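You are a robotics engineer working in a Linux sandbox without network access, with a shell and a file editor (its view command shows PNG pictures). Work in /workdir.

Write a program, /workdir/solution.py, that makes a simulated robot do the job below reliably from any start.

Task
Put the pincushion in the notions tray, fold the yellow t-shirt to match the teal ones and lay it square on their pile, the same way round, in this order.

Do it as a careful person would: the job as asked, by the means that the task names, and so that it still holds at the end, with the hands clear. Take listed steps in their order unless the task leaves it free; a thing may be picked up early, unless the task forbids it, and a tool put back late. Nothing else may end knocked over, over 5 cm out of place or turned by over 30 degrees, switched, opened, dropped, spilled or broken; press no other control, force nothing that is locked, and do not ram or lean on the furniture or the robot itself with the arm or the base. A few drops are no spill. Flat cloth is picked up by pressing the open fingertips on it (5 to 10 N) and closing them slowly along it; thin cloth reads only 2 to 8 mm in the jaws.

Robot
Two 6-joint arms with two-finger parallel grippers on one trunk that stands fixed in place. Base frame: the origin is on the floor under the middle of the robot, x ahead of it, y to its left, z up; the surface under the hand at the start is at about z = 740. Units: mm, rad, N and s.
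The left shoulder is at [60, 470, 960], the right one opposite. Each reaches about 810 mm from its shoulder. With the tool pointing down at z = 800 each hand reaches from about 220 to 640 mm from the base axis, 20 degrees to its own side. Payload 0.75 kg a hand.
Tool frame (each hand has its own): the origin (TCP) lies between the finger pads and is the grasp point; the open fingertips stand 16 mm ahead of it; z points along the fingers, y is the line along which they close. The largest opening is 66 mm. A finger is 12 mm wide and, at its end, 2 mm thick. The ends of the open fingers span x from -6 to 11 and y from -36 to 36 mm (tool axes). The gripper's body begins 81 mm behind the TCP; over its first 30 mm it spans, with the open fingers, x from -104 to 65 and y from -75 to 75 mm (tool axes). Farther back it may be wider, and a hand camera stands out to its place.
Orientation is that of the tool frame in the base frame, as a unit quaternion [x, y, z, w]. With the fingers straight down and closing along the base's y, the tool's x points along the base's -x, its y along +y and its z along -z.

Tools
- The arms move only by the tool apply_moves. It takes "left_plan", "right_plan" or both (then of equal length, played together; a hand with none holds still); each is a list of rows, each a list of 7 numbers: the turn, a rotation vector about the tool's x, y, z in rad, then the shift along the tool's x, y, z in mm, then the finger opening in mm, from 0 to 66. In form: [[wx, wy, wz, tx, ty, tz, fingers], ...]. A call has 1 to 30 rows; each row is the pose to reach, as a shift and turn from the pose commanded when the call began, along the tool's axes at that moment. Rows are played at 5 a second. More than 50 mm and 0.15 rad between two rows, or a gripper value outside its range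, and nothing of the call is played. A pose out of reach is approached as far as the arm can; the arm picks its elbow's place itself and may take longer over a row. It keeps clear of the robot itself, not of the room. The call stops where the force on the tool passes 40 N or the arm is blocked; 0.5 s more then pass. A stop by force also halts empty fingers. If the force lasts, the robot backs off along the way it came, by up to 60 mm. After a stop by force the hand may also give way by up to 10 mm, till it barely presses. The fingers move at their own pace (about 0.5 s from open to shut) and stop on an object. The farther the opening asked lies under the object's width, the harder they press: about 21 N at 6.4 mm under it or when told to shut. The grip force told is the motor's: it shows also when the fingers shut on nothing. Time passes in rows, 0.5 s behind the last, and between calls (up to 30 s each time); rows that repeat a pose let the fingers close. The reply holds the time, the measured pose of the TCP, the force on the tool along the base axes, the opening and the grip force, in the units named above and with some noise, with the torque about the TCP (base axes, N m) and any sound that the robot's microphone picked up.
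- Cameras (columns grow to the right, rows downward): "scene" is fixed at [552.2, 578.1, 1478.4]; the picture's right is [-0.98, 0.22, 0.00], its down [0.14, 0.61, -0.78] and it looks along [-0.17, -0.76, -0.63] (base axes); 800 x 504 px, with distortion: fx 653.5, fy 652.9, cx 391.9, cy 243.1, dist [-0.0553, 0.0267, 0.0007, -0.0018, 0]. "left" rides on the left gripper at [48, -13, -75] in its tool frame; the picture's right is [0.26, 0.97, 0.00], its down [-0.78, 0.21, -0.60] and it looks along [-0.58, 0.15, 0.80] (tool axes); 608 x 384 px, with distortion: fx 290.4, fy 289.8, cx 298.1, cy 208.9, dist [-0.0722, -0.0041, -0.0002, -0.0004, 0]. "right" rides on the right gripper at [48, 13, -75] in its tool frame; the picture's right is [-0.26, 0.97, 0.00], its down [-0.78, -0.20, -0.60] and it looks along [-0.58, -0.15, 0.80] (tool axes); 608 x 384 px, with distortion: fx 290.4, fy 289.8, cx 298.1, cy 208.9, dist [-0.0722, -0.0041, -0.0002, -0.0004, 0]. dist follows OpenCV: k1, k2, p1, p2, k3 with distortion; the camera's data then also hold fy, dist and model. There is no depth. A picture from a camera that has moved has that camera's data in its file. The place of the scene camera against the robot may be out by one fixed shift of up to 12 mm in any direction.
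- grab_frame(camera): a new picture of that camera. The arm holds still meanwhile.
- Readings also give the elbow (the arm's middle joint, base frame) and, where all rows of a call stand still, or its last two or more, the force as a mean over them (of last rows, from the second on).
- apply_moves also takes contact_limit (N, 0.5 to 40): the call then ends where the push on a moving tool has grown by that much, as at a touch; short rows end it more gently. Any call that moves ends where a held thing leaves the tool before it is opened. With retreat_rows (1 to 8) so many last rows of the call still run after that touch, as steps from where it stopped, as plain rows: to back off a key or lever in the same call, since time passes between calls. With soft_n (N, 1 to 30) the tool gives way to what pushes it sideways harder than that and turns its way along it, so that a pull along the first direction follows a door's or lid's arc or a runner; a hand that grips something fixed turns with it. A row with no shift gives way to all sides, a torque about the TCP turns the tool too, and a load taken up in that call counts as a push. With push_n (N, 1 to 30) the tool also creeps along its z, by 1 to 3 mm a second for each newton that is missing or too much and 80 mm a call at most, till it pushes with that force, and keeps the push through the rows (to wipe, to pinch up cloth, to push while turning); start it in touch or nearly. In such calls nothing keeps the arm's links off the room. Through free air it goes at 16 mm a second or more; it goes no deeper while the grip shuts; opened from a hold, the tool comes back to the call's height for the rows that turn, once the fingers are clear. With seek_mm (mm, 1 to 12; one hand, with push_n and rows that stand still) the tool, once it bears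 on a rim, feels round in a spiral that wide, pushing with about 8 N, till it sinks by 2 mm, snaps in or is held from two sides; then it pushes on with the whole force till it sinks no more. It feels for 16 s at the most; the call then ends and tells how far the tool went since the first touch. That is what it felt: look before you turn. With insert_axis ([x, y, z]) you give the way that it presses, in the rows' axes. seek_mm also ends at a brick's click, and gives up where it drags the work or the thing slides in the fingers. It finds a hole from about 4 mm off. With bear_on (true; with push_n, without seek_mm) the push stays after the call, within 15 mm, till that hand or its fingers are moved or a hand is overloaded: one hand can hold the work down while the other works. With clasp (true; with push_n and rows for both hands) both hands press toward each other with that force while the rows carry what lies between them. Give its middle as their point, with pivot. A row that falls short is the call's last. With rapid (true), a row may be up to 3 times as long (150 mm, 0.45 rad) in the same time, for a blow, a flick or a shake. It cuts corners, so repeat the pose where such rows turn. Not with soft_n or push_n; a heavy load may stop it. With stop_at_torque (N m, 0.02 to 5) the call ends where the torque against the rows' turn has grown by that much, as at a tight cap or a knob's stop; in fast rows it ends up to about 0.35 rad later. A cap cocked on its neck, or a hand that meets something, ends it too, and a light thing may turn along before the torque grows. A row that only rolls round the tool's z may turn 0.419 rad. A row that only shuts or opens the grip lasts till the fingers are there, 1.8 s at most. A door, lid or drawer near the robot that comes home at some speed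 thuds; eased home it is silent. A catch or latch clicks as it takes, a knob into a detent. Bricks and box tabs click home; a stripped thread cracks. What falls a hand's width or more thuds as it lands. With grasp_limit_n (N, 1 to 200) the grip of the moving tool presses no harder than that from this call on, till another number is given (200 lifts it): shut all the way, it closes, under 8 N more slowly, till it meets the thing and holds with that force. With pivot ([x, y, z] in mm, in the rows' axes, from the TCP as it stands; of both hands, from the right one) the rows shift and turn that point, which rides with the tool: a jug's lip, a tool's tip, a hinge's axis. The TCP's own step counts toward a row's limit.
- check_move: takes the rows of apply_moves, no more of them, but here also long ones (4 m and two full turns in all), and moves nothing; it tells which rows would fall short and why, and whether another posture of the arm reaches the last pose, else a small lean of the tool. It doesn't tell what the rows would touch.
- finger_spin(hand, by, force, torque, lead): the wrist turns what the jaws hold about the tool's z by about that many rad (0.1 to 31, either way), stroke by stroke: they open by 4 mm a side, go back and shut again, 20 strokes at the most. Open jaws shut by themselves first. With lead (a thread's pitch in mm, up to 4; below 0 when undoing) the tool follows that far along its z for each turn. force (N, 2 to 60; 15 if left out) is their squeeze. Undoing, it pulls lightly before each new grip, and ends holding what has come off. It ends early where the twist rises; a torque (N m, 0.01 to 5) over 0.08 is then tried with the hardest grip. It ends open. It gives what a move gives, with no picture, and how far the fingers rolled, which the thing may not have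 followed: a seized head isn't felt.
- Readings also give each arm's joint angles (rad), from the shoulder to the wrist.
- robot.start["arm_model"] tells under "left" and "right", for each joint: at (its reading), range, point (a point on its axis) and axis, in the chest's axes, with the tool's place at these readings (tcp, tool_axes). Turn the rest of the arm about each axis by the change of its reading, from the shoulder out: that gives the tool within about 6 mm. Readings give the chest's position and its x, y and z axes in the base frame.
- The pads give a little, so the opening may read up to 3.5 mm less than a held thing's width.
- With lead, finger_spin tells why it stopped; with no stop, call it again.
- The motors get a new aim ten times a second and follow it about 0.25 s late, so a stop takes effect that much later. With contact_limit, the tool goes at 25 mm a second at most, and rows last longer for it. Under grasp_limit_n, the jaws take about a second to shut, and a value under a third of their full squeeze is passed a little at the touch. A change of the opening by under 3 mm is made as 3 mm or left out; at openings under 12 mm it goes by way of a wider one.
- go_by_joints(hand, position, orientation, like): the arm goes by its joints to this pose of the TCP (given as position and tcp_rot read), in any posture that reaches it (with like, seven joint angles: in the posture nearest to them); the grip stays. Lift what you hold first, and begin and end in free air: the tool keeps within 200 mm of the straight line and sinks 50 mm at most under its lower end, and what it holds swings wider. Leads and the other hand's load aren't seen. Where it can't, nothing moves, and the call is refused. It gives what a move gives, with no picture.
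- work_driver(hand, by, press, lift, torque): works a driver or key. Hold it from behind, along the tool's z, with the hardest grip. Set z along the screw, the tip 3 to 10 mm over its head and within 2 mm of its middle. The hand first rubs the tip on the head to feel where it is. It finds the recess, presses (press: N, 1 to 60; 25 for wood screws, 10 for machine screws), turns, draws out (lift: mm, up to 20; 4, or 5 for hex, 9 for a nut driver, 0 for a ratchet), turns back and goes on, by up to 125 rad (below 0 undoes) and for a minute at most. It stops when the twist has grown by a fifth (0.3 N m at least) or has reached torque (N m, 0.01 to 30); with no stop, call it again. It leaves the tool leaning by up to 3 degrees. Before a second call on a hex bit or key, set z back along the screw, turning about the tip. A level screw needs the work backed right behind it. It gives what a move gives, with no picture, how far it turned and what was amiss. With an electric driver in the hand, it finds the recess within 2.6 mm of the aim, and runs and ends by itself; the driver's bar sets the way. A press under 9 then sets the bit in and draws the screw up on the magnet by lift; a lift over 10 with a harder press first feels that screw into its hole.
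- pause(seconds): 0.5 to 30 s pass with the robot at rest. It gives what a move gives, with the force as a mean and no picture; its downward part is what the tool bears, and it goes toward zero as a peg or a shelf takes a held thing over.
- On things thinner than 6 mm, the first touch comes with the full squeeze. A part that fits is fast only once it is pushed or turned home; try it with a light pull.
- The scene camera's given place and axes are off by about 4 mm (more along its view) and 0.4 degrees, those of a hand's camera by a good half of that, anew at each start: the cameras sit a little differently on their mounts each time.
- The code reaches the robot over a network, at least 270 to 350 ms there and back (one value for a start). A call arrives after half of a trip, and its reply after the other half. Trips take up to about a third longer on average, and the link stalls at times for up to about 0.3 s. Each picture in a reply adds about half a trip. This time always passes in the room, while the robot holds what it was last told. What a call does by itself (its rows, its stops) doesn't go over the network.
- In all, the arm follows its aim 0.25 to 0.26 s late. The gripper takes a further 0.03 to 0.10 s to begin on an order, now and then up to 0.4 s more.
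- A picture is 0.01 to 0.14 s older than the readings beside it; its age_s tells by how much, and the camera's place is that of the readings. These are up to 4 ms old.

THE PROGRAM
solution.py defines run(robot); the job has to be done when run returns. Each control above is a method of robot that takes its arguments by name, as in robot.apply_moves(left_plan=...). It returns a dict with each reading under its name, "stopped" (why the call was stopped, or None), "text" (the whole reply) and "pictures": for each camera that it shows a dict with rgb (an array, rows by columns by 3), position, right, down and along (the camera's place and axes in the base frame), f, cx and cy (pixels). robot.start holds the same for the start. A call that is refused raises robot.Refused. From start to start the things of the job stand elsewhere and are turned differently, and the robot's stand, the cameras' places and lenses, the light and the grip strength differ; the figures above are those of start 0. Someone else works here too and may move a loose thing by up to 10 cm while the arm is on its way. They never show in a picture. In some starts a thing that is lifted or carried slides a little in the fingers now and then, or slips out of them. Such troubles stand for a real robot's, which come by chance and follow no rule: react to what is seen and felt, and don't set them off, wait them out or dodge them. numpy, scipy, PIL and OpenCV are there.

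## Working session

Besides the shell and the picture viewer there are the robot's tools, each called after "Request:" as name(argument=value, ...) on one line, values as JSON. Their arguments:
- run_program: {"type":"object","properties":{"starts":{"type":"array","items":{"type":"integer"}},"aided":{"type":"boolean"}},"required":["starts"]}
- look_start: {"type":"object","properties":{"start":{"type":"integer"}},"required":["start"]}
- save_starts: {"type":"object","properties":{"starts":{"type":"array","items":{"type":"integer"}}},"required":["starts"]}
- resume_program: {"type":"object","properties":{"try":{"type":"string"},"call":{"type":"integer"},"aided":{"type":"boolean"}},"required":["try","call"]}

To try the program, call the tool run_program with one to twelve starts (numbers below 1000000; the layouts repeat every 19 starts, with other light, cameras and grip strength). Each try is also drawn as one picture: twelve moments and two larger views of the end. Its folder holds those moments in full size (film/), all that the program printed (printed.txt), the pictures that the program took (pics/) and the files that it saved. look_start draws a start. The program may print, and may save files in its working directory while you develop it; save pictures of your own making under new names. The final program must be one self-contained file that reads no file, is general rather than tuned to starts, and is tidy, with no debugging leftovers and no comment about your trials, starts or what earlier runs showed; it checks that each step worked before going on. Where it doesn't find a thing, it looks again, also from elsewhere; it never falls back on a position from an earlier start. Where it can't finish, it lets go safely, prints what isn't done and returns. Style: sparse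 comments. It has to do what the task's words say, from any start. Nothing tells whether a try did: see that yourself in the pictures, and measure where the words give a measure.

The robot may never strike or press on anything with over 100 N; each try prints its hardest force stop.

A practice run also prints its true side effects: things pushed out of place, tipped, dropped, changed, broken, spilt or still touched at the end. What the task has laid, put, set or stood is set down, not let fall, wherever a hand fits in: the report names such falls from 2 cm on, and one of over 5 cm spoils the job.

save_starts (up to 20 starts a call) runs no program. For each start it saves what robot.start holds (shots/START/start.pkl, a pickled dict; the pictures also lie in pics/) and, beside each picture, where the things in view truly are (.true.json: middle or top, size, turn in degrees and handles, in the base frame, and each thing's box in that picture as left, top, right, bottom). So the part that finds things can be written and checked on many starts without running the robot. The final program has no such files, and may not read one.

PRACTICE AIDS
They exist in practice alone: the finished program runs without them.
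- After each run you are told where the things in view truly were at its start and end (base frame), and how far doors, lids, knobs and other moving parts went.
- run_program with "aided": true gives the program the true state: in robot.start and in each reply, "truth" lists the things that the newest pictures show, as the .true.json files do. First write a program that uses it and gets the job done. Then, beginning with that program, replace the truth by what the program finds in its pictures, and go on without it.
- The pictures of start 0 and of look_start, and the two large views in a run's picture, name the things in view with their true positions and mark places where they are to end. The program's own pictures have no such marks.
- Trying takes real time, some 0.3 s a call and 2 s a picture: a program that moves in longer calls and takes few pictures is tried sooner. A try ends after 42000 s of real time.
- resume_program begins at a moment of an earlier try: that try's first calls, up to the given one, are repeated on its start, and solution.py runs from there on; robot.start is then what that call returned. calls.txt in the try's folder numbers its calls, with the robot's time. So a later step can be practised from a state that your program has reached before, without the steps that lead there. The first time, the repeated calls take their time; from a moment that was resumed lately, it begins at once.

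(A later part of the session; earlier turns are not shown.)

```bash
cd /workdir; cat src/c_rig.py src/d_map.py
```

```text
# ---------------------------------------------------------------- arms

def way(tip=None, yaw=None, lean=None, opening=None, step=45.0):
    """A waypoint of the fingertips, with the mm a row toward it.

    What is left out stays, but a new place is taken upright."""
    if lean is None and tip is not None:
        lean = (0.0, 0.0)
    parts = zip((tip, yaw, lean, opening, step), (3, 1, 2, 1, 1))
    return np.concatenate([np.full(n, np.nan if part is None else part, float) for part, n in parts])


def blend(a, b, n):
    return [{hand: a[hand] + (b[hand] - a[hand]) * k / n for hand in a} for k in range(1, n + 1)]


class Rig:
    """Moves the fingertips in true coordinates. An aim is tip (3), yaw, lean (2) and opening."""

    def __init__(self, robot):
        self.robot, self.last = robot, robot.start
        self.error = {hand: np.zeros(12) for hand in HANDS}
        self.shelf = np.array([400.0, 300.0])
        self.sent, self.aim, self.sense, self.unsure = {}, {}, {}, set()
        for hand in HANDS:
            self.adopt(hand, self.opening(hand))

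    def reading(self, hand):
        return (np.array(self.last[hand + "_position"], float),
                Rotation.from_quat(self.last[hand + "_tcp_rot"]).as_matrix())

    def shifted(self, hand, p, R, offsets):
        Q, t = joint_shift(joint_lines(hand, p, R), offsets)
        return Q @ p + t, Q @ R

    def pose(self, hand):
        p, R = self.shifted(hand, *self.reading(hand), self.error[hand][:6])
        return p + FINGERTIP * R[:, 2], R

    def tip(self, hand):
        return self.pose(hand)[0]

    def opening(self, hand):
        return self.last[hand + "_opening"]

    def adopt(self, hand, opening):
        """Take the measured pose as the commanded one, which it is only roughly."""
        self.sent[hand], self.sense[hand] = self.reading(hand), np.zeros(6)
        self.unsure.add(hand)
        tip, R = self.pose(hand)
        lean = np.degrees(np.arccos(np.clip(-R[2, 2], -1, 1))) * unit(R[:2, 2])
        upright = tool(0.0, lean) @ np.diag([-1.0, 1.0, -1.0])
        yaw, near = heading(-upright.T @ R[:, 0]), heading(outward(hand, tip))
        self.aim[hand] = way(tip, near + wrap(yaw - near), lean, min(opening, OPEN))[:7]

    def command(self, hand, aim):
        R = tool(aim[3], aim[4:6])
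        return self.shifted(hand, aim[:3] - FINGERTIP * R[:, 2], R, -self.error[hand][:6])

    def into_shelf(self, aim):
        """How far the hand would stand in the shelves at the table's left side."""
        R = tool(aim[3], aim[4:6])
        wrist = aim[:3] - (WRIST + FINGERTIP) * R[:, 2]
        points = np.vstack([gripper_corners(aim[:3], R), aim[:3] + 20, wrist + 45])[:, :2] - self.shelf
        return np.minimum(points[:, 1], 2 * points[:, 0] + 40).max()

    def within_reach(self, hand, aim):
        """The aim, leaned as far as needed and, at the very limit, drawn a little toward the shoulder."""
        out = outward(hand, aim)
        for short in range(0, 90, 5):
            tip = aim[:3] - short * np.append(out, 0)
            tip[0] += short * 2 * (aim[0] < 300)
            lean = least_lean(hand, tip, aim[3], aim[4:6], out)
            if lean is not None:
                found = np.r_[tip, aim[3], lean, aim[6]]
                found[1] -= max(self.into_shelf(found), 0)
                return found
        raise Failed(f"the {hand} hand can't reach {aim[:3].round()}")

    def rows_between(self, a, b, step):
        need = 1.0
        for hand in a:
            (p, R), (q, S) = self.command(hand, a[hand]), self.command(hand, b[hand])
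            need = max(need, norm(q - p) / step, norm(rotvec(R.T @ S)) / 0.12)
        return int(np.ceil(need - 1e-6))

    def plan(self, ways):
        rows = [{hand: self.aim[hand] for hand in ways}]
        for k in range(max(map(len, ways.values()))):
            start = rows[-1]
            wanted = {hand: w[k] if k < len(w) else way() for hand, w in ways.items()}
            goal = {hand: self.within_reach(hand, np.where(np.isnan(w[:7]), start[hand], w[:7]))
                    for hand, w in wanted.items()}
            for row in blend(start, goal, self.rows_between(start, goal, min(w[7] for w in wanted.values()))):
                row = {hand: self.within_reach(hand, aim) for hand, aim in row.items()}
                rows += blend(rows[-1], row, self.rows_between(rows[-1], row, 48))
        return rows[1:]

    def lead(self, hand, aim):
        """The command that makes the soft joints come to rest at the aim."""
        pose = self.command(hand, aim)
        steps = joint_steps(hand, self.command(hand, self.aim[hand]), pose)
        self.aim[hand], self.sense[hand] = aim, np.clip(self.sense[hand] + steps / 0.2, -1, 1)
        return self.shifted(hand, *pose, -joint_lag(hand, *pose, self.sense[hand]))

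    def move(self, ways, **options):
        """Take each hand through its waypoints, both in step. Returns why it stopped, or None."""
        rows = self.plan(ways)
        while rows:
            origin, before = dict(self.sent), {hand: self.aim[hand][6] for hand in ways}
            played = [{hand: np.r_[np.zeros(6), before[hand]] for hand in ways}]
            while rows and len(played) < 29:
                row = {}
                for hand, aim in rows.pop(0).items():
                    (p, R), (q, S) = origin[hand], self.lead(hand, aim)
                    row[hand] = np.r_[rotvec(R.T @ S), R.T @ (q - p), np.clip(aim[6], 0, OPEN)]
                    self.sent[hand] = q, S
                jumps = np.array([row[hand] - played[-1][hand] for hand in ways])
                parts = max(norm(jumps[:, :3]).max() / 0.145, norm(jumps[:, 3:6]).max() / 49.5)
                played += blend(played[-1], row, int(parts) + 1)
                if max(norm(row[hand][:3]) for hand in ways) > 2.6:
                    break
            plans = {hand + "_plan": [row[hand].tolist() for row in played[1:]] for hand in ways}
            self.last = self.robot.apply_moves(**plans, **options)
            stop = self.last["stopped"] or next((key for key in self.last if "approached" in key), None)
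            if stop:
                for hand in ways:
                    kept = all(row[hand][6] == before[hand] for row in played)
                    self.adopt(hand, before[hand] if kept else self.opening(hand))
                return stop
        return None

    def settle(self, hand):
        """After a stop, go to the aim by the joints: that tells exactly what pose is commanded."""
        if hand in self.unsure:
            p, R = self.lead(hand, self.within_reach(hand, self.aim[hand]))
            self.last = self.robot.go_by_joints(hand=hand, position=p.tolist(),
                                                orientation=Rotation.from_matrix(R).as_quat().tolist(),
                                                like=list(self.last[hand + "_joint angles"]))
            self.sent[hand] = p, R
            self.unsure.discard(hand)

    def view(self, hand):
        picture = self.robot.grab_frame(camera=hand)["pictures"][hand]
        return View(hand, picture, *self.reading(hand)).correct(self.error[hand])


# ---------------------------------------------------------------- maps of the table

CELL = 2.0
ORIGIN = np.array([100.0, -820.0])
GRID = ORIGIN + CELL * np.stack(np.meshgrid(np.arange(440), np.arange(640)), axis=-1)


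def is_yellow(r, g, b):
    return (b < 0.66 * g) & (g > 0.55 * r) & (g < 1.05 * r) & (r > 0.15)


def is_red(r, g, b):
    return (g < 0.62 * r) & (b > 0.66 * g) & (r > 0.15)


def is_teal(r, g, b):
    return (g > 1.11 * r) & (b > 1.06 * r) & (g > 0.12) & (r < 0.68)


def is_wood(r, g, b):
    return (b > 0.56 * g) & (b < 0.83 * g) & (g > 0.66 * r) & (g < 0.95 * r) & (r > 0.3)


def top_down(view, height, grid=GRID):
    """The view as a map at that height over the table, and where it shows anything."""
    points = np.concatenate([grid, np.full(grid.shape[:2] + (1,), TABLE + height)], axis=-1)
    u, v = np.moveaxis(view.project(points).astype(np.float32), -1, 0)
    seen = cv2.remap(view.clear.astype(np.float32), u, v, cv2.INTER_LINEAR) > 0.99
    return cv2.remap(view.rgb, u, v, cv2.INTER_LINEAR), seen


def footprint(views, colour, height):
    """Where every view that sees a place shows the colour, and where any view sees."""
    agreed, known = np.ones(GRID.shape[:2], bool), np.zeros(GRID.shape[:2], bool)
    for view in views:
        rgb, seen = top_down(view, height)
        match = colour(*np.moveaxis(cv2.GaussianBlur(rgb, (0, 0), 0.6), -1, 0))
        seen &= match | ~grow(rgb.max(axis=2) < 0.28, 4)
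        agreed &= match | ~seen
        known |= seen
    return agreed & known, known


def seam_map(views, colour, height):
    """Thin dark lines on cloth of that colour."""
    seams = np.zeros(GRID.shape[:2], np.float32)
    for view in views:
        rgb, seen = top_down(view, height)
        shade = np.log(rgb[..., 1] + 0.05)
        inside = grow(seen & colour(*np.moveaxis(rgb, -1, 0)), -6)
        ridge = cv2.GaussianBlur(shade, (0, 0), 3.0) - cv2.GaussianBlur(shade, (0, 0), 0.9)
        seams = np.maximum(seams, np.where(inside, ridge, 0))
    return seams


def grow(mask, mm):
    size = 2 * int(round(abs(mm) / CELL)) + 1
    operation = cv2.dilate if mm > 0 else cv2.erode
    return operation(mask.astype(np.uint8), cv2.getStructuringElement(cv2.MORPH_ELLIPSE, (size, size))) > 0


def blobs(mask):
    """The mask's separate parts without their holes, largest first."""
    labels, count = ndimage.label(ndimage.binary_fill_holes(mask))
    sizes = np.bincount(labels.ravel())[1:]
    return [labels == k + 1 for k in np.argsort(-sizes)[:min(count, 6)]]


def area(mask):
    return mask.sum() * CELL ** 2


def depth_in(mask):
    return cv2.distanceTransform(mask.astype(np.uint8), cv2.DIST_L2, 5) * CELL


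def lookup(image, points):
    index = (np.asarray(points, float) - ORIGIN) / CELL
    flat = ndimage.map_coordinates(image.astype(float, copy=False), index.reshape(-1, 2).T[::-1], order=1)
    return flat.reshape(index.shape[:-1])


def outline(mask):
    contours, _ = cv2.findContours(mask.astype(np.uint8), cv2.RETR_EXTERNAL, cv2.CHAIN_APPROX_NONE)
    return ORIGIN + CELL * max(contours, key=cv2.contourArea)[:, 0]


def filled(polygon):
    mask = np.zeros(GRID.shape[:2], np.uint8)
    return cv2.fillPoly(mask, [np.round((polygon - ORIGIN) / CELL).astype(np.int32)], 1) > 0


def in_full_view(mask, known):
    rim = grow(mask, 10) & ~grow(mask, 6)
    return known[rim].mean() > 0.9


class Box:
    """A rectangle on the table; its axis runs along its length."""

    def __init__(self, centre, axis, length=0.0, width=0.0):
        self.centre, self.axis, self.length, self.width = np.array(centre, float), axis, length, width

    @classmethod
    def around(cls, mask, near=None):
        centre, (a, b), angle = cv2.minAreaRect(GRID[mask].astype(np.float32))
        axis = toward(angle)
        if (b > a) if near is None else (abs(axis @ near) < 0.707):
            axis, a, b = left_of(axis), b, a
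        return cls(centre, axis if near is None or axis @ near > 0 else -axis, a, b)

    def point(self, along, across=0.0):
        return self.centre + np.multiply.outer(along, self.axis) + np.multiply.outer(across, left_of(self.axis))

    def local(self, points):
        return (points - self.centre) @ np.array([self.axis, left_of(self.axis)]).T

    def mask(self, margin=0.0):
        return (np.abs(self.local(GRID)) < np.array([self.length, self.width]) / 2 + margin).all(axis=-1)


CUSHION_SIZE, CUSHION_HEIGHT = 53.0, 33.0
TRAY_FLOOR, TRAY_RIM = 5.0, 22.0
PILE_HEIGHT = 22.0
PILE_LENGTH, PILE_WIDTH, PILE_TOP = 199.0, 180.0, 40.0


def find_cushion(views, top, floor=0.0):
    red, known = footprint(views, is_red, floor + CUSHION_HEIGHT / 2)
    for part in blobs(grow(grow(red & top, 4), -4)):
        hull = filled(cv2.convexHull(GRID[part].astype(np.float32))[:, 0])
        box = Box.around(hull)
        if 0.65 * CUSHION_SIZE < box.width and box.length < 1.45 * CUSHION_SIZE and area(part) > 0.7 * area(hull):
            return GRID[hull].mean(axis=0), in_full_view(hull, known)
    return None, False


def find_tray(views, top):
    wood, known = footprint(views, is_wood, TRAY_RIM - 4)
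    for part in blobs(grow(grow(grow(grow(wood & top, -2), 2), 6), -6)):
        box = Box.around(part)
        if 120 < box.length < 210 and 70 < box.width < 145:
            return box, in_full_view(box.mask(), known)
    return None, False


def free_spot(views, tray):
    """The place in the tray farthest from its rim and from what lies in it."""
    wood, known = footprint(views, is_wood, TRAY_RIM - 4)
    room = depth_in(tray.mask(-4) & (grow(grow(wood, 6), -6) | ~known))
    return GRID[room > room.max() - 3].mean(axis=0)


def find_pile(views, top):
    """The top teal shirt, with the box's axis pointing to its collar."""
    teal, known = footprint(views, is_teal, PILE_HEIGHT - 4)
    parts = blobs(grow(grow(teal & top, -4), 4))
    if not parts or area(parts[0]) < 15000:
        return None, False
    seams = seam_map(views, is_teal, PILE_HEIGHT)
    box = Box.around(parts[0])
    ends = [box.axis, -box.axis, left_of(box.axis), -left_of(box.axis)]
    collar = max(ends, key=lambda end: (seams[Box(box.centre + 58 * end, end, 50, 80).mask()] ** 2).mean())
    return Box.around(parts[0], near=collar), in_full_view(parts[0], known)
```

```bash
cd /workdir; cat src/e_shirt.py
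```

```text
# ---------------------------------------------------------------- the shirt's shape

# Points on the flat shirt's outline, along and across it from the middle of its top edge.
NECKLINE = [(u, side * v) for u, v in ((0, 0), (3, 25), (7, 45), (-5, 65)) for side in (1, -1)]
SHOULDER_SEAM = [(-18, 85), (-32, 105)]
SIDE_SEAM = [(u, 140) for u in range(-200, -321, -20)]
HEM_WIDTH, SHIRT_LENGTH, NECK_DEPTH = 283.0, 372.0, 60.0


def flank(hand):
    return [(u, SIGN[hand] * v) for u, v in SHOULDER_SEAM + SIDE_SEAM]


class Shirt:
    """The yellow cloth as some views show it."""

    def __init__(self, mask, views):
        self.mask, self.views = mask, views
        self.rim = outline(mask)
        self.depth = (depth_in(mask) - depth_in(~mask)).astype(float)
        disc = cv2.getStructuringElement(cv2.MORPH_ELLIPSE, (25, 25)).astype(np.float32)
        self.bluntness = lookup(cv2.filter2D(mask.astype(np.float32), -1, disc / disc.sum()), self.rim)

    def inset(self, point, depth):
        near = self.mask & (norm(GRID - point) < 40)
        return point + depth * unit(GRID[near].mean(axis=0) - point)

    def tip(self):
        """The point that sticks out farthest from the bulk."""
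        bulk = grow(grow(self.mask, -44), 44)
        out = lookup(depth_in(~bulk), self.rim) if bulk.any() else norm(self.rim - self.rim.mean(axis=0))
        return self.rim[np.argmax(out + 0.1 * self.rim[:, 1])]

    def ends(self):
        apart = norm(self.rim[:, None] - self.rim)
        return self.rim[list(np.unravel_index(apart.argmax(), apart.shape))]

    def corners(self):
        bluntness = self.bluntness + 1e-7 * np.arange(len(self.rim))
        return self.rim[(bluntness == ndimage.minimum_filter1d(bluntness, 31, mode="wrap")) & (bluntness < 0.435)]

    def trailing_pair(self, held, pick=max):
        """After a lay: the corner that hung lowest, and the held point farthest from it (or nearest)."""
        line = Box(np.mean(held, axis=0), unit(held[1] - held[0]))
        behind = line.local(self.rim)[:, 1] * np.sign(line.local(GRID[self.mask])[:, 1].mean())
        lowest = self.rim[np.argmax(behind - 200 * self.bluntness)]
        mate = pick(held, key=lambda point: norm(point - lowest))
        near = norm(self.rim - mate) < 60
        if not near.any():
            return None
        return lowest, self.rim[near][np.argmax(norm(self.rim[near] - lowest))]

    def hem(self, after_lay=False):
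        """The corners of a stitched edge that may be the hem, else None. It may be bent where a lay has trailed it."""
        seams, edges = seam_map(self.views, is_yellow, 3), []
        for a, b in permutations(self.corners(), 2):
            edge, length = Box((a + b) / 2, unit(b - a)), norm(b - a)
            shortest, roundest = (0.62, 38) if after_lay and edge.axis[1] < -0.97 else (0.78, 24)
            if not shortest * HEM_WIDTH < length < 1.06 * HEM_WIDTH:
                continue
            along = length * np.linspace(-0.42, 0.42, 30)
            bulge = lookup(self.depth, edge.point(along))
            behind = lookup(self.mask, edge.point(along[:, None], np.arange(25, 80, 10)))
            beside = lookup(self.mask, edge.point(np.array([[-1], [1]]) * (length / 2 + 45), np.arange(0, 50, 10)))
            stitching = lookup(seams, edge.point(along[:, None], np.arange(7, 17, 2) - bulge[:, None])).max(axis=1)
            if (-24 < bulge.min() and bulge.max() < roundest and behind.mean() > 0.93 and beside.mean() < 0.15
                    and np.median(stitching) > 0.027):
                edges.append((a, b))
        return max(edges, key=lambda edge: norm(edge[0] - edge[1]), default=None)

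    def fit(self, points, frame):
        """The frame near the given one that brings the points onto the outline, and how far they miss it."""
        along, across = np.array(points, float).T

        def moved(x):
            return Box(frame.centre + x[:2], toward(heading(frame.axis) + x[2] / 3))

        fit = optimize.least_squares(lambda x: lookup(self.depth, moved(x).point(along, across)), np.zeros(3),
                                     loss="soft_l1", f_scale=5, x_scale=10, max_nfev=25)
        return moved(fit.x), np.sqrt((fit.fun ** 2).mean())

    def flat(self):
        """The frame at the collar if the shirt lies spread out, else None."""
        if area(self.mask) < 0.8 * HEM_WIDTH * SHIRT_LENGTH:
            return None
        middle, points = GRID[self.mask].mean(axis=0), NECKLINE + flank("left") + flank("right")
        frame, miss = min((self.fit(points, Box(middle + 175 * toward(angle), toward(angle)))
                           for angle in range(0, 360, 30)), key=lambda found: found[1])
        body = lookup(self.mask, frame.point(np.arange(-325, -55, 10)[:, None], np.arange(-115, 116, 10)))
        return frame if miss < 9 and body.mean() > 0.985 else None

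    def outermost(self, frame, along, across):
        """The two points of the outline that lie farthest along a direction and its mirror image."""
        rim = frame.local(self.rim)
        return tuple(self.rim[np.argmax(rim @ [along, side * across])] for side in (1, -1))

    def centred(self, frame, sides=(1, -1)):
        """The frame through the middles of the front's neck band and of the waist; None if no band shows."""
        band = self.neck_band(frame)
        if band is None:
            return None
        right, left = np.median(self.span(frame, np.arange(-300, -210, 20)), axis=0)
        across = np.mean([(left if side > 0 else right) - side * HEM_WIDTH / 2 for side in sides])
        axis = unit(band - frame.point(-260, across))
        return Box(band + NECK_DEPTH * axis, axis)

    def span(self, frame, along, reach=6.0):
        """The right and left bounds at places along the frame."""
        rim = frame.local(self.rim)
        cuts = [rim[np.abs(rim[:, 0] - u) < reach, 1] for u in along]
        return np.array([(cut.min(), cut.max()) if len(cut) else (0, 0) for cut in cuts])

    def squared(self, frame, along):
        """The frame turned and shifted to the middle between both long edges, and the widths there."""
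        bounds = self.span(frame, along)
        slope, shift = np.polyfit(along, bounds.mean(axis=1), 1)
        return Box(frame.point(0, shift), unit(frame.axis + slope * left_of(frame.axis))), np.diff(bounds)[:, 0]

    def extent(self, frame):
        """Rows of the least and the greatest local coordinates."""
        rim = frame.local(self.rim)
        return np.array([rim.min(axis=0), rim.max(axis=0)])

    def neck_band(self, frame, height=5.0):
        """The lowest point of the front's U-shaped neck band; None where it doesn't show."""
        across = np.arange(-36, 37, 3)
        u, v = np.meshgrid(np.arange(-76, -40, 2), np.arange(-34, 35, 2))
        seams = seam_map(self.views, is_yellow, height)
        clarity = np.max([np.percentile(lookup(seams, frame.point(u[..., None] + across ** 2 / bend, v[..., None] + across)),
                                        25, axis=-1) for bend in (36, 44, 54, 66)], axis=0)
        best = clarity.argmax()
        return frame.point(u.flat[best], v.flat[best]) if clarity.max() > 0.025 else None
```

```bash
cd /workdir; cat src/f_job.py
```

```text
# ---------------------------------------------------------------- the job

# Fingertip place, yaw and lean toward that yaw, for pictures of the table's borders.
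SURVEY = {
    "left": [((290, 190, 1065), 0, -20), ((440, 150, 985), 10, 20), ((360, 170, 1095), -70, 5),
             ((330, 60, 950), -115, -15), ((290, -10, 965), -40, 0)],
    "right": [((320, -400, 1095), 30, -15), ((460, -330, 1135), -30, 15), ((300, -410, 985), -40, -20),
              ((330, -400, 1015), 80, -25), ((310, -120, 1055), 110, -20), ((410, -60, 965), 70, 25)],
}
OVERLOOK = {"left": way((329, 178, 1137), -3, (-18, -11), OPEN), "right": way((345, -142, 1150), -19, (-19, 21), OPEN)}
ASIDE = {hand: way((260, 260 * SIGN[hand], 1100), -30 * SIGN[hand], None, OPEN) for hand in HANDS}
LAYS = 20
PRESS = 10.0
CLEAR = 135.0
TOP_HALF = 194.0
FOLD_GRIP, FOLD_LEAN = 54.0, {"left": 30.0, "right": -18.0}
# The side folds close in toward the hem, which keeps the lower half hidden in the packet.
SHOULDER_GRIP = -55.0
FOLD_LINE = {"right": (82.0, 81.0), "left": (85.0, 72.0)}
# Steps inward and heights for a side, steps ahead and heights for the hem.
SIDE_PATH = {"right": [(40, 90), (125, 180), (146, 148), (55, 55), (10, 18), (-22, 11)],
             "left": [(40, 80), (120, 158), (135, 135), (55, 55), (12, 18), (-18, 11)]}
HEM_PATH = [(50, 80), (140, 125), (20, 122), (-70, 50), (-110, 20)]
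PILE_PATH = [(120, 260), (120, 260), (120, 255), (105, 222, 20), (15, 150, 20), (-55, 85, 20), (-85, 58, 12)]


def other(hand):
    return HANDS[hand == "left"]


class Job:
    def __init__(self, robot):
        self.rig = Rig(robot)
        self.pile = self.tray = None
        self.press = PRESS

    def survey(self):
        rig = self.rig
        rig.move({hand: [ASIDE[hand]] for hand in HANDS})
        for hand in HANDS:
            rig.settle(hand)
        views = []
        for hand in HANDS:
            for tip, yaw, lean in SURVEY[hand]:
                rig.move({hand: [way(tip, yaw, lean * toward(yaw))]})
                views.append(rig.view(hand))
            rig.move({hand: [ASIDE[hand]]})
        views += self.overlook()
        fit = calibrate(views)
        if fit is None or fit[2] < 500:
            raise Failed("the table's borders were not found")
        self.set_table(*fit[:2])
        self.cushion = find_cushion(views, self.top)[0]
        self.tray = find_tray(views, self.top)[0]
        self.pile = find_pile(views, self.top)[0]
        return views

    def set_table(self, errors, sides):
        near, far, right, left = self.sides = sides
        self.rig.error, self.rig.shelf = errors, np.array([near + 270, left])
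        self.top = ((GRID > [near + 3, right + 8]) & (GRID < [far - 8, left - 2])).all(axis=-1)

    def rise(self, hand, height):
        aim = self.rig.aim[hand]
        return way((*aim[:2], max(aim[2], TABLE + height)), lean=aim[4:6])

    def overlook(self):
        self.rig.move({hand: [self.rise(hand, 70), OVERLOOK[hand]] for hand in HANDS})
        for hand in HANDS:
            self.rig.settle(hand)
        return [self.rig.view(hand) for hand in HANDS]

    def look_at(self, hand, xy, height, yaw=None):
        """A picture with the place in the clear part of the view, just ahead of the fingers."""
        yaw = heading(outward(hand, xy)) if yaw is None else yaw
        lean = -12 * toward(yaw)
        for back in np.arange(0.0, 200.0, 10.0):
            tip = at(xy - (0.3 * height + back) * toward(yaw), height)
            tip[0] = max(tip[0], 230.0)
            found = least_lean(hand, tip, yaw, lean, outward(hand, tip))
            if found is not None and norm(found - lean) < 12 + back / 5:
                break
        self.rig.move({hand: [self.rise(hand, CLEAR), way(tip, yaw, lean, OPEN)]})
        return self.rig.view(hand)

    def miss(self, hand):
        """How far the fingertips have stopped from their aim, sideways."""
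        return np.clip(self.rig.tip(hand) - self.rig.aim[hand][:3], -9, 9) * [1, 1, 0]

    # ------------------------------------------------------------ pincushion

    def cushion_lean(self, hand, xy):
        out = outward(hand, xy)
        return least_lean(hand, at(xy, 4), heading(out), np.zeros(2), out)

    def take_cushion(self, hand):
        rig = self.rig
        for _ in range(4):
            xy, lean = self.cushion, self.cushion_lean(hand, self.cushion)
            if lean is None:
                return False
            yaw = heading(outward(hand, xy))
            along = tool(yaw, lean)[:, 2]
            grip = at(xy, CUSHION_HEIGHT / 2) + 11 * along
            over = grip - 75 * along
            rig.move({hand: [self.rise(hand, CLEAR), way(at(over, CLEAR), yaw, lean, OPEN), way(over, yaw, lean)]})
            self.cushion = find_cushion([rig.view(hand)], self.top)[0]
            if self.cushion is None:
                return False
            if norm(self.cushion - xy) < 12:
                break
        grip[:2] += self.cushion - xy
        rig.move({hand: [way(grip - 40 * along, yaw, lean, step=20), way(grip, yaw, lean, step=8), way(opening=30)]})
        self.grip_height = rig.tip(hand)[2] - TABLE
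        if rig.opening(hand) > 38:
            return True
        rig.move({hand: [way(opening=OPEN), self.rise(hand, CLEAR)]})
        return False

    def set_cushion(self, hand, xy, floor):
        rig = self.rig
        out = outward(hand, xy)
        goal = at(xy, floor + self.grip_height - 1)
        lean = least_lean(hand, goal, heading(out), min(norm(rig.aim[hand][4:6]), 20) * out, out)
        goal += 11 * tool(heading(out), lean)[:, 2] * [1, 1, 0]
        if rig.move({hand: [self.rise(hand, CLEAR), way(at(goal, CLEAR), heading(out), lean), way(goal + 35 * UP, lean=lean)]}):
            return
        off = np.clip(rig.tip(hand) - rig.aim[hand][:3], -8, 8)
        rig.move({hand: [way(goal - off, lean=lean, step=7)]})
        rig.move({hand: [way(opening=64), way(goal - off + 40 * UP, lean=lean, step=20)]})

    def relay_spot(self, views):
        taken = footprint(views, is_yellow, 10)[0] | self.pile.mask() | self.tray.mask()
        free = grow(self.top, -35) & ~grow(taken & self.top, 62) & (GRID[..., 0] > 285)
        strain = np.maximum(norm(GRID - SHOULDER["right"][:2]), norm(GRID - SHOULDER["left"][:2]) - 20)
        return GRID[free][np.argmin(strain[free])]

    def put_cushion_away(self):
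        rig = self.rig
        for _ in range(7):
            views = self.overlook()
            self.cushion = find_cushion(views, self.top)[0]
            if self.cushion is None or norm(self.cushion - self.tray.centre) < 150:
                views = [self.look_at("right", self.tray.centre, 230)]
                self.tray = find_tray(views, self.top)[0] or self.tray
                self.cushion = find_cushion(views, self.top, TRAY_FLOOR)[0]
                if self.cushion is None:
                    continue
                if lookup(self.tray.mask(-22), self.cushion) > 0.5:
                    return
            lean = self.cushion_lean("right", self.cushion)
            hand = "right" if lean is not None and norm(lean) <= 32 else "left"
            rig.move({other(hand): [ASIDE[other(hand)]]})
            if hand == "left":
                spot, floor = self.relay_spot(views), 0.0
            else:
                seen = [self.look_at("right", self.tray.centre, 230)]
                self.tray = find_tray(seen, self.top)[0] or self.tray
                spot, floor = free_spot(seen, self.tray), TRAY_FLOOR
            if self.take_cushion(hand):
                self.set_cushion(hand, spot, floor)
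        raise Failed("the pincushion is not in the tray")

    # ------------------------------------------------------------ handling cloth

    def see_shirt(self):
        views, self.touched = self.overlook(), False
        yellow = footprint(views, is_yellow, 5)[0]
        parts = blobs(grow(grow(yellow & self.top & ~self.tray.mask(5), -2), 2))
        if not parts or area(parts[0]) < 8000:
            raise Failed("the yellow t-shirt was not found")
        return Shirt(parts[0], views)

    def free_right(self, x_from, x_to):
        """The right bound of the free table between two distances from the robot."""
        taken = (self.pile.mask(6) | self.tray.mask()) & (GRID[..., 0] > x_from) & (GRID[..., 0] < x_to)
        return GRID[taken][:, 1].max() if taken.any() else self.sides[2]

    def grip(self, hand, xy, yaw=None, opening=30.0):
        """A pose with both fingertips on the cloth, turned from yaw only as far as reach demands; else None."""
        away = heading(outward(hand, xy))
        yaw = away if yaw is None else yaw
        for share in np.linspace(0, 1, 9):
            facing = yaw + share * wrap(away - yaw)
            lean = least_lean(hand, at(xy), facing, np.zeros(2), toward(facing))
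            if lean is not None and norm(lean) < 24 + 24 * share:
                return way(at(xy), facing, lean, opening)
        return None

    def holding(self, hand):
        return self.rig.aim[hand][6] < 1 and 0.8 < self.rig.opening(hand) < 20

    def pinch(self, grips, clear=60.0):
        """Press the open fingertips down and shut them along the cloth. Lets go unless all hold."""
        def pose(hand, height, step, gap=1.0):
            grip = grips[hand]
            tilt = abs(tool(grip[3], grip[4:6])[2, 1]) * gap * grip[6] / 2
            shift = np.append(0.5 * min(height, 0) * outward(hand, grip), height + tilt)
            return way(grip[:3] + shift, grip[3], grip[4:6], gap * grip[6], step)

        if any(grip is None for grip in grips.values()):
            return False
        self.touched = True
        over = {hand: [self.rise(hand, clear), pose(hand, clear, 45), pose(hand, 22, 20)] for hand in grips}
        shut = {hand: [pose(hand, -self.press, 5)] + [pose(hand, 0.4 * k - self.press, 5, gap)
                                                      for k, gap in enumerate((1, 0.8, 0.6, 0.4, 0, 0, 0))]
                for hand in grips}
        stop = self.rig.move(over) or self.rig.move(shut)
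        held = not stop and all(map(self.holding, grips))
        self.press = PRESS if held or stop else min(self.press + 4, 2 * PRESS)
        if not held:
            self.release(grips)
        return held

    def release(self, hands, opening=34.0):
        aims = self.rig.aim
        self.rig.move({hand: [way(aims[hand][:3] + lift * UP, lean=aims[hand][4:6], opening=opening, step=20)
                              for lift in (1, 2, 4, 50)] for hand in hands})

    def carry(self, ways):
        """Move pinched cloth. If that fails, what is still held is laid on the free table."""
        rig = self.rig
        if not rig.move(ways) and all(map(self.holding, ways)):
            return True
        hands = [hand for hand in ways if self.holding(hand)]
        if len(hands) < len(ways):
            self.release([hand for hand in ways if hand not in hands])
        if hands:
            spots = {hand: np.clip(rig.aim[hand][:2], [320, -90], [520, 170]) for hand in hands}
            rig.move({hand: [way((*spots[hand], max(rig.aim[hand][2], TABLE + 30))), way(at(spots[hand], 25))]
                      for hand in hands})
            self.release(hands)
        return False

    # ------------------------------------------------------------ spreading the shirt

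    def middle(self):
        """The line down the table on which the shirt is spread."""
        return np.clip(self.free_right(430, 640) + 215, 30, 50)

    def string_out(self, shirt, tip):
        """Hang the shirt from one point and lay it across the table in a line."""
        point = shirt.inset(tip, 10)
        hand = "left" if self.grip("left", point) is not None else "right"
        if not self.pinch({hand: self.grip(hand, point)}, CLEAR):
            return False
        x = max(self.sides[0] + 130, 370)
        right, left = max(self.free_right(0, x + 120) + 50, -190), min(self.sides[3] - 50, 290)
        start, end = (left, right) if hand == "left" else (right + 40, 190)
        rig = self.rig
        rig.move({other(hand): [ASIDE[other(hand)]]})
        if not self.carry({hand: [self.rise(hand, 120), way(at((x + 20, start), 530)), way(at((x, end), 28))]}):
            return False
        self.release([hand])
        return True

    def shake_out(self, shirt, ends, hem):
        """Hang the shirt taut between two points and lay it down, from the hem toward the robot, else away.

        Returns where the two points were let go, or None."""
        points = dict(zip(HANDS, sorted((shirt.inset(end, 11) for end in ends), key=lambda point: -point[1])))
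        apart = norm(points["left"] - points["right"])
        grips = {hand: self.grip(hand, points[hand], -15 * SIGN[hand] if hem else None) for hand in HANDS}
        if apart < 150 or not self.pinch(grips, 80):
            return None
        gap = min(apart + 45, HEM_WIDTH - 12) if hem else min(apart + 20, 430)
        near = max(self.sides[0] + 20, 262)
        start, end, high, touch = (700, near, 400, 400) if hem else (290, 590, 380, 325)
        x, y = np.mean(list(points.values()), axis=0)[0], self.middle()

        def pose(hand, x, width, height):
            return way(at((x, y + SIGN[hand] * width / 2), height), -20 * SIGN[hand])

        lift = {hand: [self.rise(hand, 40), pose(hand, x, min(apart, gap) - 20, 200),
                       pose(hand, (x + start) / 2, gap, high + 20), pose(hand, start, gap, high)] for hand in HANDS}
        lay = {hand: [pose(hand, start, gap, touch), pose(hand, end + 0.06 * (start - end), gap - 3, 28),
                      pose(hand, end, gap - 8, 13)] for hand in HANDS}
        if not self.carry(lift) or not self.carry(lay):
            return None
        held = [self.rig.tip(hand)[:2] for hand in HANDS]
        self.release(HANDS)
        return held

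    def spread(self):
        """Lay the shirt flat, face up, with its collar away from the robot."""
        held, hem_lays, other_lays = None, 0, 0
        for _ in range(LAYS):
            shirt = self.see_shirt()
            frame, hem, tip = shirt.flat(), shirt.hem(bool(held)), shirt.tip()
            ends = hem or held and shirt.trailing_pair(held, min if other_lays == 3 else max) or tuple(shirt.ends())
            if frame is not None:
                front, smooth = shirt.centred(frame), np.ptp(shirt.extent(frame)[:, 0]) > SHIRT_LENGTH - 12
                if front and smooth and abs(heading(front.axis)) < 8 and norm(front.centre - [620, self.middle()]) < 50:
                    return shirt, front
                ends = hem = shirt.outermost(frame, -1, 1)
                if (front or smooth) and bool(front) != (frame.axis[0] > 0):
                    ends, tip = None, max(hem, key=lambda point: point[1])
            if hem and ends and hem_lays >= (2 if norm(hem[0] - hem[1]) > 0.85 * HEM_WIDTH else 1):
                edge = Box(np.mean(hem, axis=0), left_of(unit(hem[1] - hem[0])))
                ahead = np.sign(edge.local(GRID[shirt.mask])[:, 0].mean())
                ends, hem = shirt.outermost(edge, 0.3 * ahead, 1), None
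            promising = ends and (hem or other_lays < 5 and norm(ends[0] - ends[1]) > 270)
            held = promising and self.shake_out(shirt, ends, bool(hem))
            if not self.touched:
                self.string_out(shirt, tip)
                hem_lays = other_lays = 0
            elif held:
                hem_lays, other_lays = (hem_lays + 1, 0) if hem else (0, other_lays + 1)
        raise Failed("the t-shirt could not be spread out")

    # ------------------------------------------------------------ folding

    def tuck_side(self, shirt, frame, side):
        """Lift the shirt along a fold line, so that the side hangs, and lay it down onto that side."""
        sign, yaw, (upper, lower) = SIGN[side], heading(frame.axis), FOLD_LINE[side]
        hem = max(shirt.extent(frame)[0, 0] + 22, (283 - frame.point(0, sign * lower)[0]) / frame.axis[0])
        places = {side: (SHOULDER_GRIP, upper), other(side): (hem, lower)}
        if not self.pinch({hand: self.grip(hand, frame.point(u, sign * v), yaw, 28) for hand, (u, v) in places.items()}):
            return False

        def pose(hand, inward, height):
            u, v = places[hand]
            if hand != side:
                inward, height = max(0.88 * inward, -8), 0.88 * height + 1.5
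            return way(at(frame.point(u + (3 if hand == side else -3), sign * (v - inward)), height), step=30)

        if self.carry({hand: [self.rise(hand, 12)] + [pose(hand, *step) for step in SIDE_PATH[side]] for hand in HANDS}):
            self.release(HANDS, 30)
        return True

    def tuck_hem(self, shirt, frame):
        """Lift the strip across its middle and lay the collar half over the hem half."""
        line = shirt.extent(frame)[1, 0] - TOP_HALF
        leans = {hand: -24 * SIGN[hand] * left_of(frame.axis) for hand in HANDS}

        def pose(hand, ahead, height, across=54.0):
            return way(at(frame.point(line + ahead, SIGN[hand] * across), height),
                       heading(frame.axis) + 90 * SIGN[hand], leans[hand], step=30)

        grips = {hand: np.r_[pose(hand, 0, 0, 52)[:6], 40, 45] for hand in HANDS}
        if not self.pinch(grips):
            return False
        if self.carry({hand: [self.rise(hand, 12)] + [pose(hand, *step) for step in HEM_PATH] for hand in HANDS}):
            self.release(HANDS, 40)
        return True

    def fold(self, shirt, frame):
        """Sides and hem under, each step checked. Returns the packet and its frame, or None."""
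        def attempt(step, *side):
            seen = shirt
            for _ in range(3):
                done, seen = step(seen, frame, *side), self.see_shirt()
                if done:
                    break
            return seen

        shirt = attempt(self.tuck_side, "right")
        frame, miss = shirt.fit(NECKLINE + flank("left"), frame)
        frame = shirt.centred(frame, [1]) or frame
        self.note("side1", shirt, frame, miss, shirt.span(frame, np.arange(-320, -30, 40))[:, 0])
        shirt = attempt(self.tuck_side, "left")
        frame, widths = shirt.squared(frame, np.arange(-320, -40, 20))
        self.note("strip", shirt, frame, widths, shirt.extent(frame).ravel())
        shirt = attempt(self.tuck_hem)
        frame = Box(GRID[shirt.mask].mean(axis=0), frame.axis)
        frame, widths = shirt.squared(frame, np.arange(-60, 51, 10))
        self.note("packet", shirt, frame, widths, shirt.extent(frame).ravel())
        return shirt, frame

    # ------------------------------------------------------------ onto the pile

    def see_pile(self):
        views = [self.look_at("right", self.pile.centre, 300, yaw) for yaw in (0, 50)]
        self.pile = find_pile(views, self.top)[0]

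    def see_stack(self):
        """The outline of the shirt on the pile, whatever the height of its parts."""
        views = [self.look_at("right", self.pile.point(along, across), 330, yaw)
                 for along, across, yaw in ((20, 110, -20), (70, 40, 20), (0, -20, 60))]
        hull = np.any([footprint(views, is_yellow, height)[0] for height in range(28, 77, 8)], axis=0)
        parts = blobs(grow(grow(hull & self.top & self.pile.mask(150), -2), 2))
        return Shirt(parts[0], views) if parts else None

    def beside(self, shirt):
        """A place right of the shirt that the pile gets to along an arc, and where both hands reach over it."""
        (x, y), yaw = self.pile.centre, heading(self.pile.axis)
        cloth = GRID[shirt.mask & (GRID[..., 0] < 520)][:, 1].min()
        run = max(cloth - 110 - y, 1.0)
        tray = GRID[self.tray.mask() & (GRID[..., 1] > cloth - 240)][:, 0].min(initial=1000)
        wanted = min(max(365, self.sides[0] + 125), tray - 120)
        turned = np.clip(2 * np.degrees(np.arctan2(x - wanted, run)) - yaw, -2, 10)
        turned = np.clip(turned, yaw - run / 9, yaw + run / 9)
        x -= run * np.tan(np.radians(yaw + turned) / 2)
        x += np.clip(wanted - x, -0.1 * run, 0.1 * run)
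        return Box((x, y + run - abs(turned)), toward(turned), PILE_LENGTH, PILE_WIDTH)

    def slide_pile(self, goal):
        """Push the pile by its side, with both fingertips, along an arc to the goal."""
        start, yaw = self.pile, heading(self.pile.axis)
        swing = wrap(heading(goal.axis) - yaw)
        chord = Box(start.centre, toward(yaw + swing / 2))
        ahead, across = chord.local(goal.centre)
        sign, slant = np.sign(across), np.clip(ahead / abs(across), -0.3, 0.3)

        def pose(share, gap, height, step):
            bulge = across * np.radians(swing) * share * (1 - share) / 2
            box = Box(chord.point(share * ahead + bulge, share * across), toward(yaw + share * swing))
            point = box.point(-slant * PILE_WIDTH / 2 - 4, -sign * (PILE_WIDTH / 2 + gap))
            return way(at(point, height), yaw + share * swing + 90 * sign, 14 * min(sign, 0) * left_of(box.axis), OPEN, step)

        gap = 20 if sign > 0 else 40
        self.rig.move({"left": [self.rise("left", CLEAR), ASIDE["left"]]})
        self.rig.move({"right": [self.rise("right", CLEAR), pose(0, gap, CLEAR, 45), pose(0, gap, 7, 25), pose(0, 6, 7, 8)]
                      + [pose(share, 6, 7, 15) for share in (0.25, 0.5, 0.75, 1, 1)]
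                      + [pose(1, gap, 9, 12), pose(1, gap, CLEAR, 30)]})
        self.pile = goal

    def at_fold(self, hand, frame, along, height, step=30.0, opening=None):
        """A hand beside the frame's middle line, closing along it and leaning away from the other hand."""
        point = frame.point(along, SIGN[hand] * FOLD_GRIP)
        lean = -FOLD_LEAN[hand] * left_of(frame.axis) - [0.55 * max(275 - point[0], 0), 0]
        return way(at(point, height), heading(frame.axis) + 90 * SIGN[hand], lean, opening, step)

    def lay_on_pile(self, frame, along):
        """Lift the shirt by the fold that both hands hold, and lay it on the pile from the collar back."""
        ways = {hand: [self.rise(hand, 12), self.at_fold(hand, frame, along + 30, 130), self.at_fold(hand, frame, along + 60, 255)]
                + [self.at_fold(hand, self.pile, *step) for step in PILE_PATH] for hand in HANDS}
        if not self.carry(ways):
            return False
        self.release(HANDS, 40)
        return True
```

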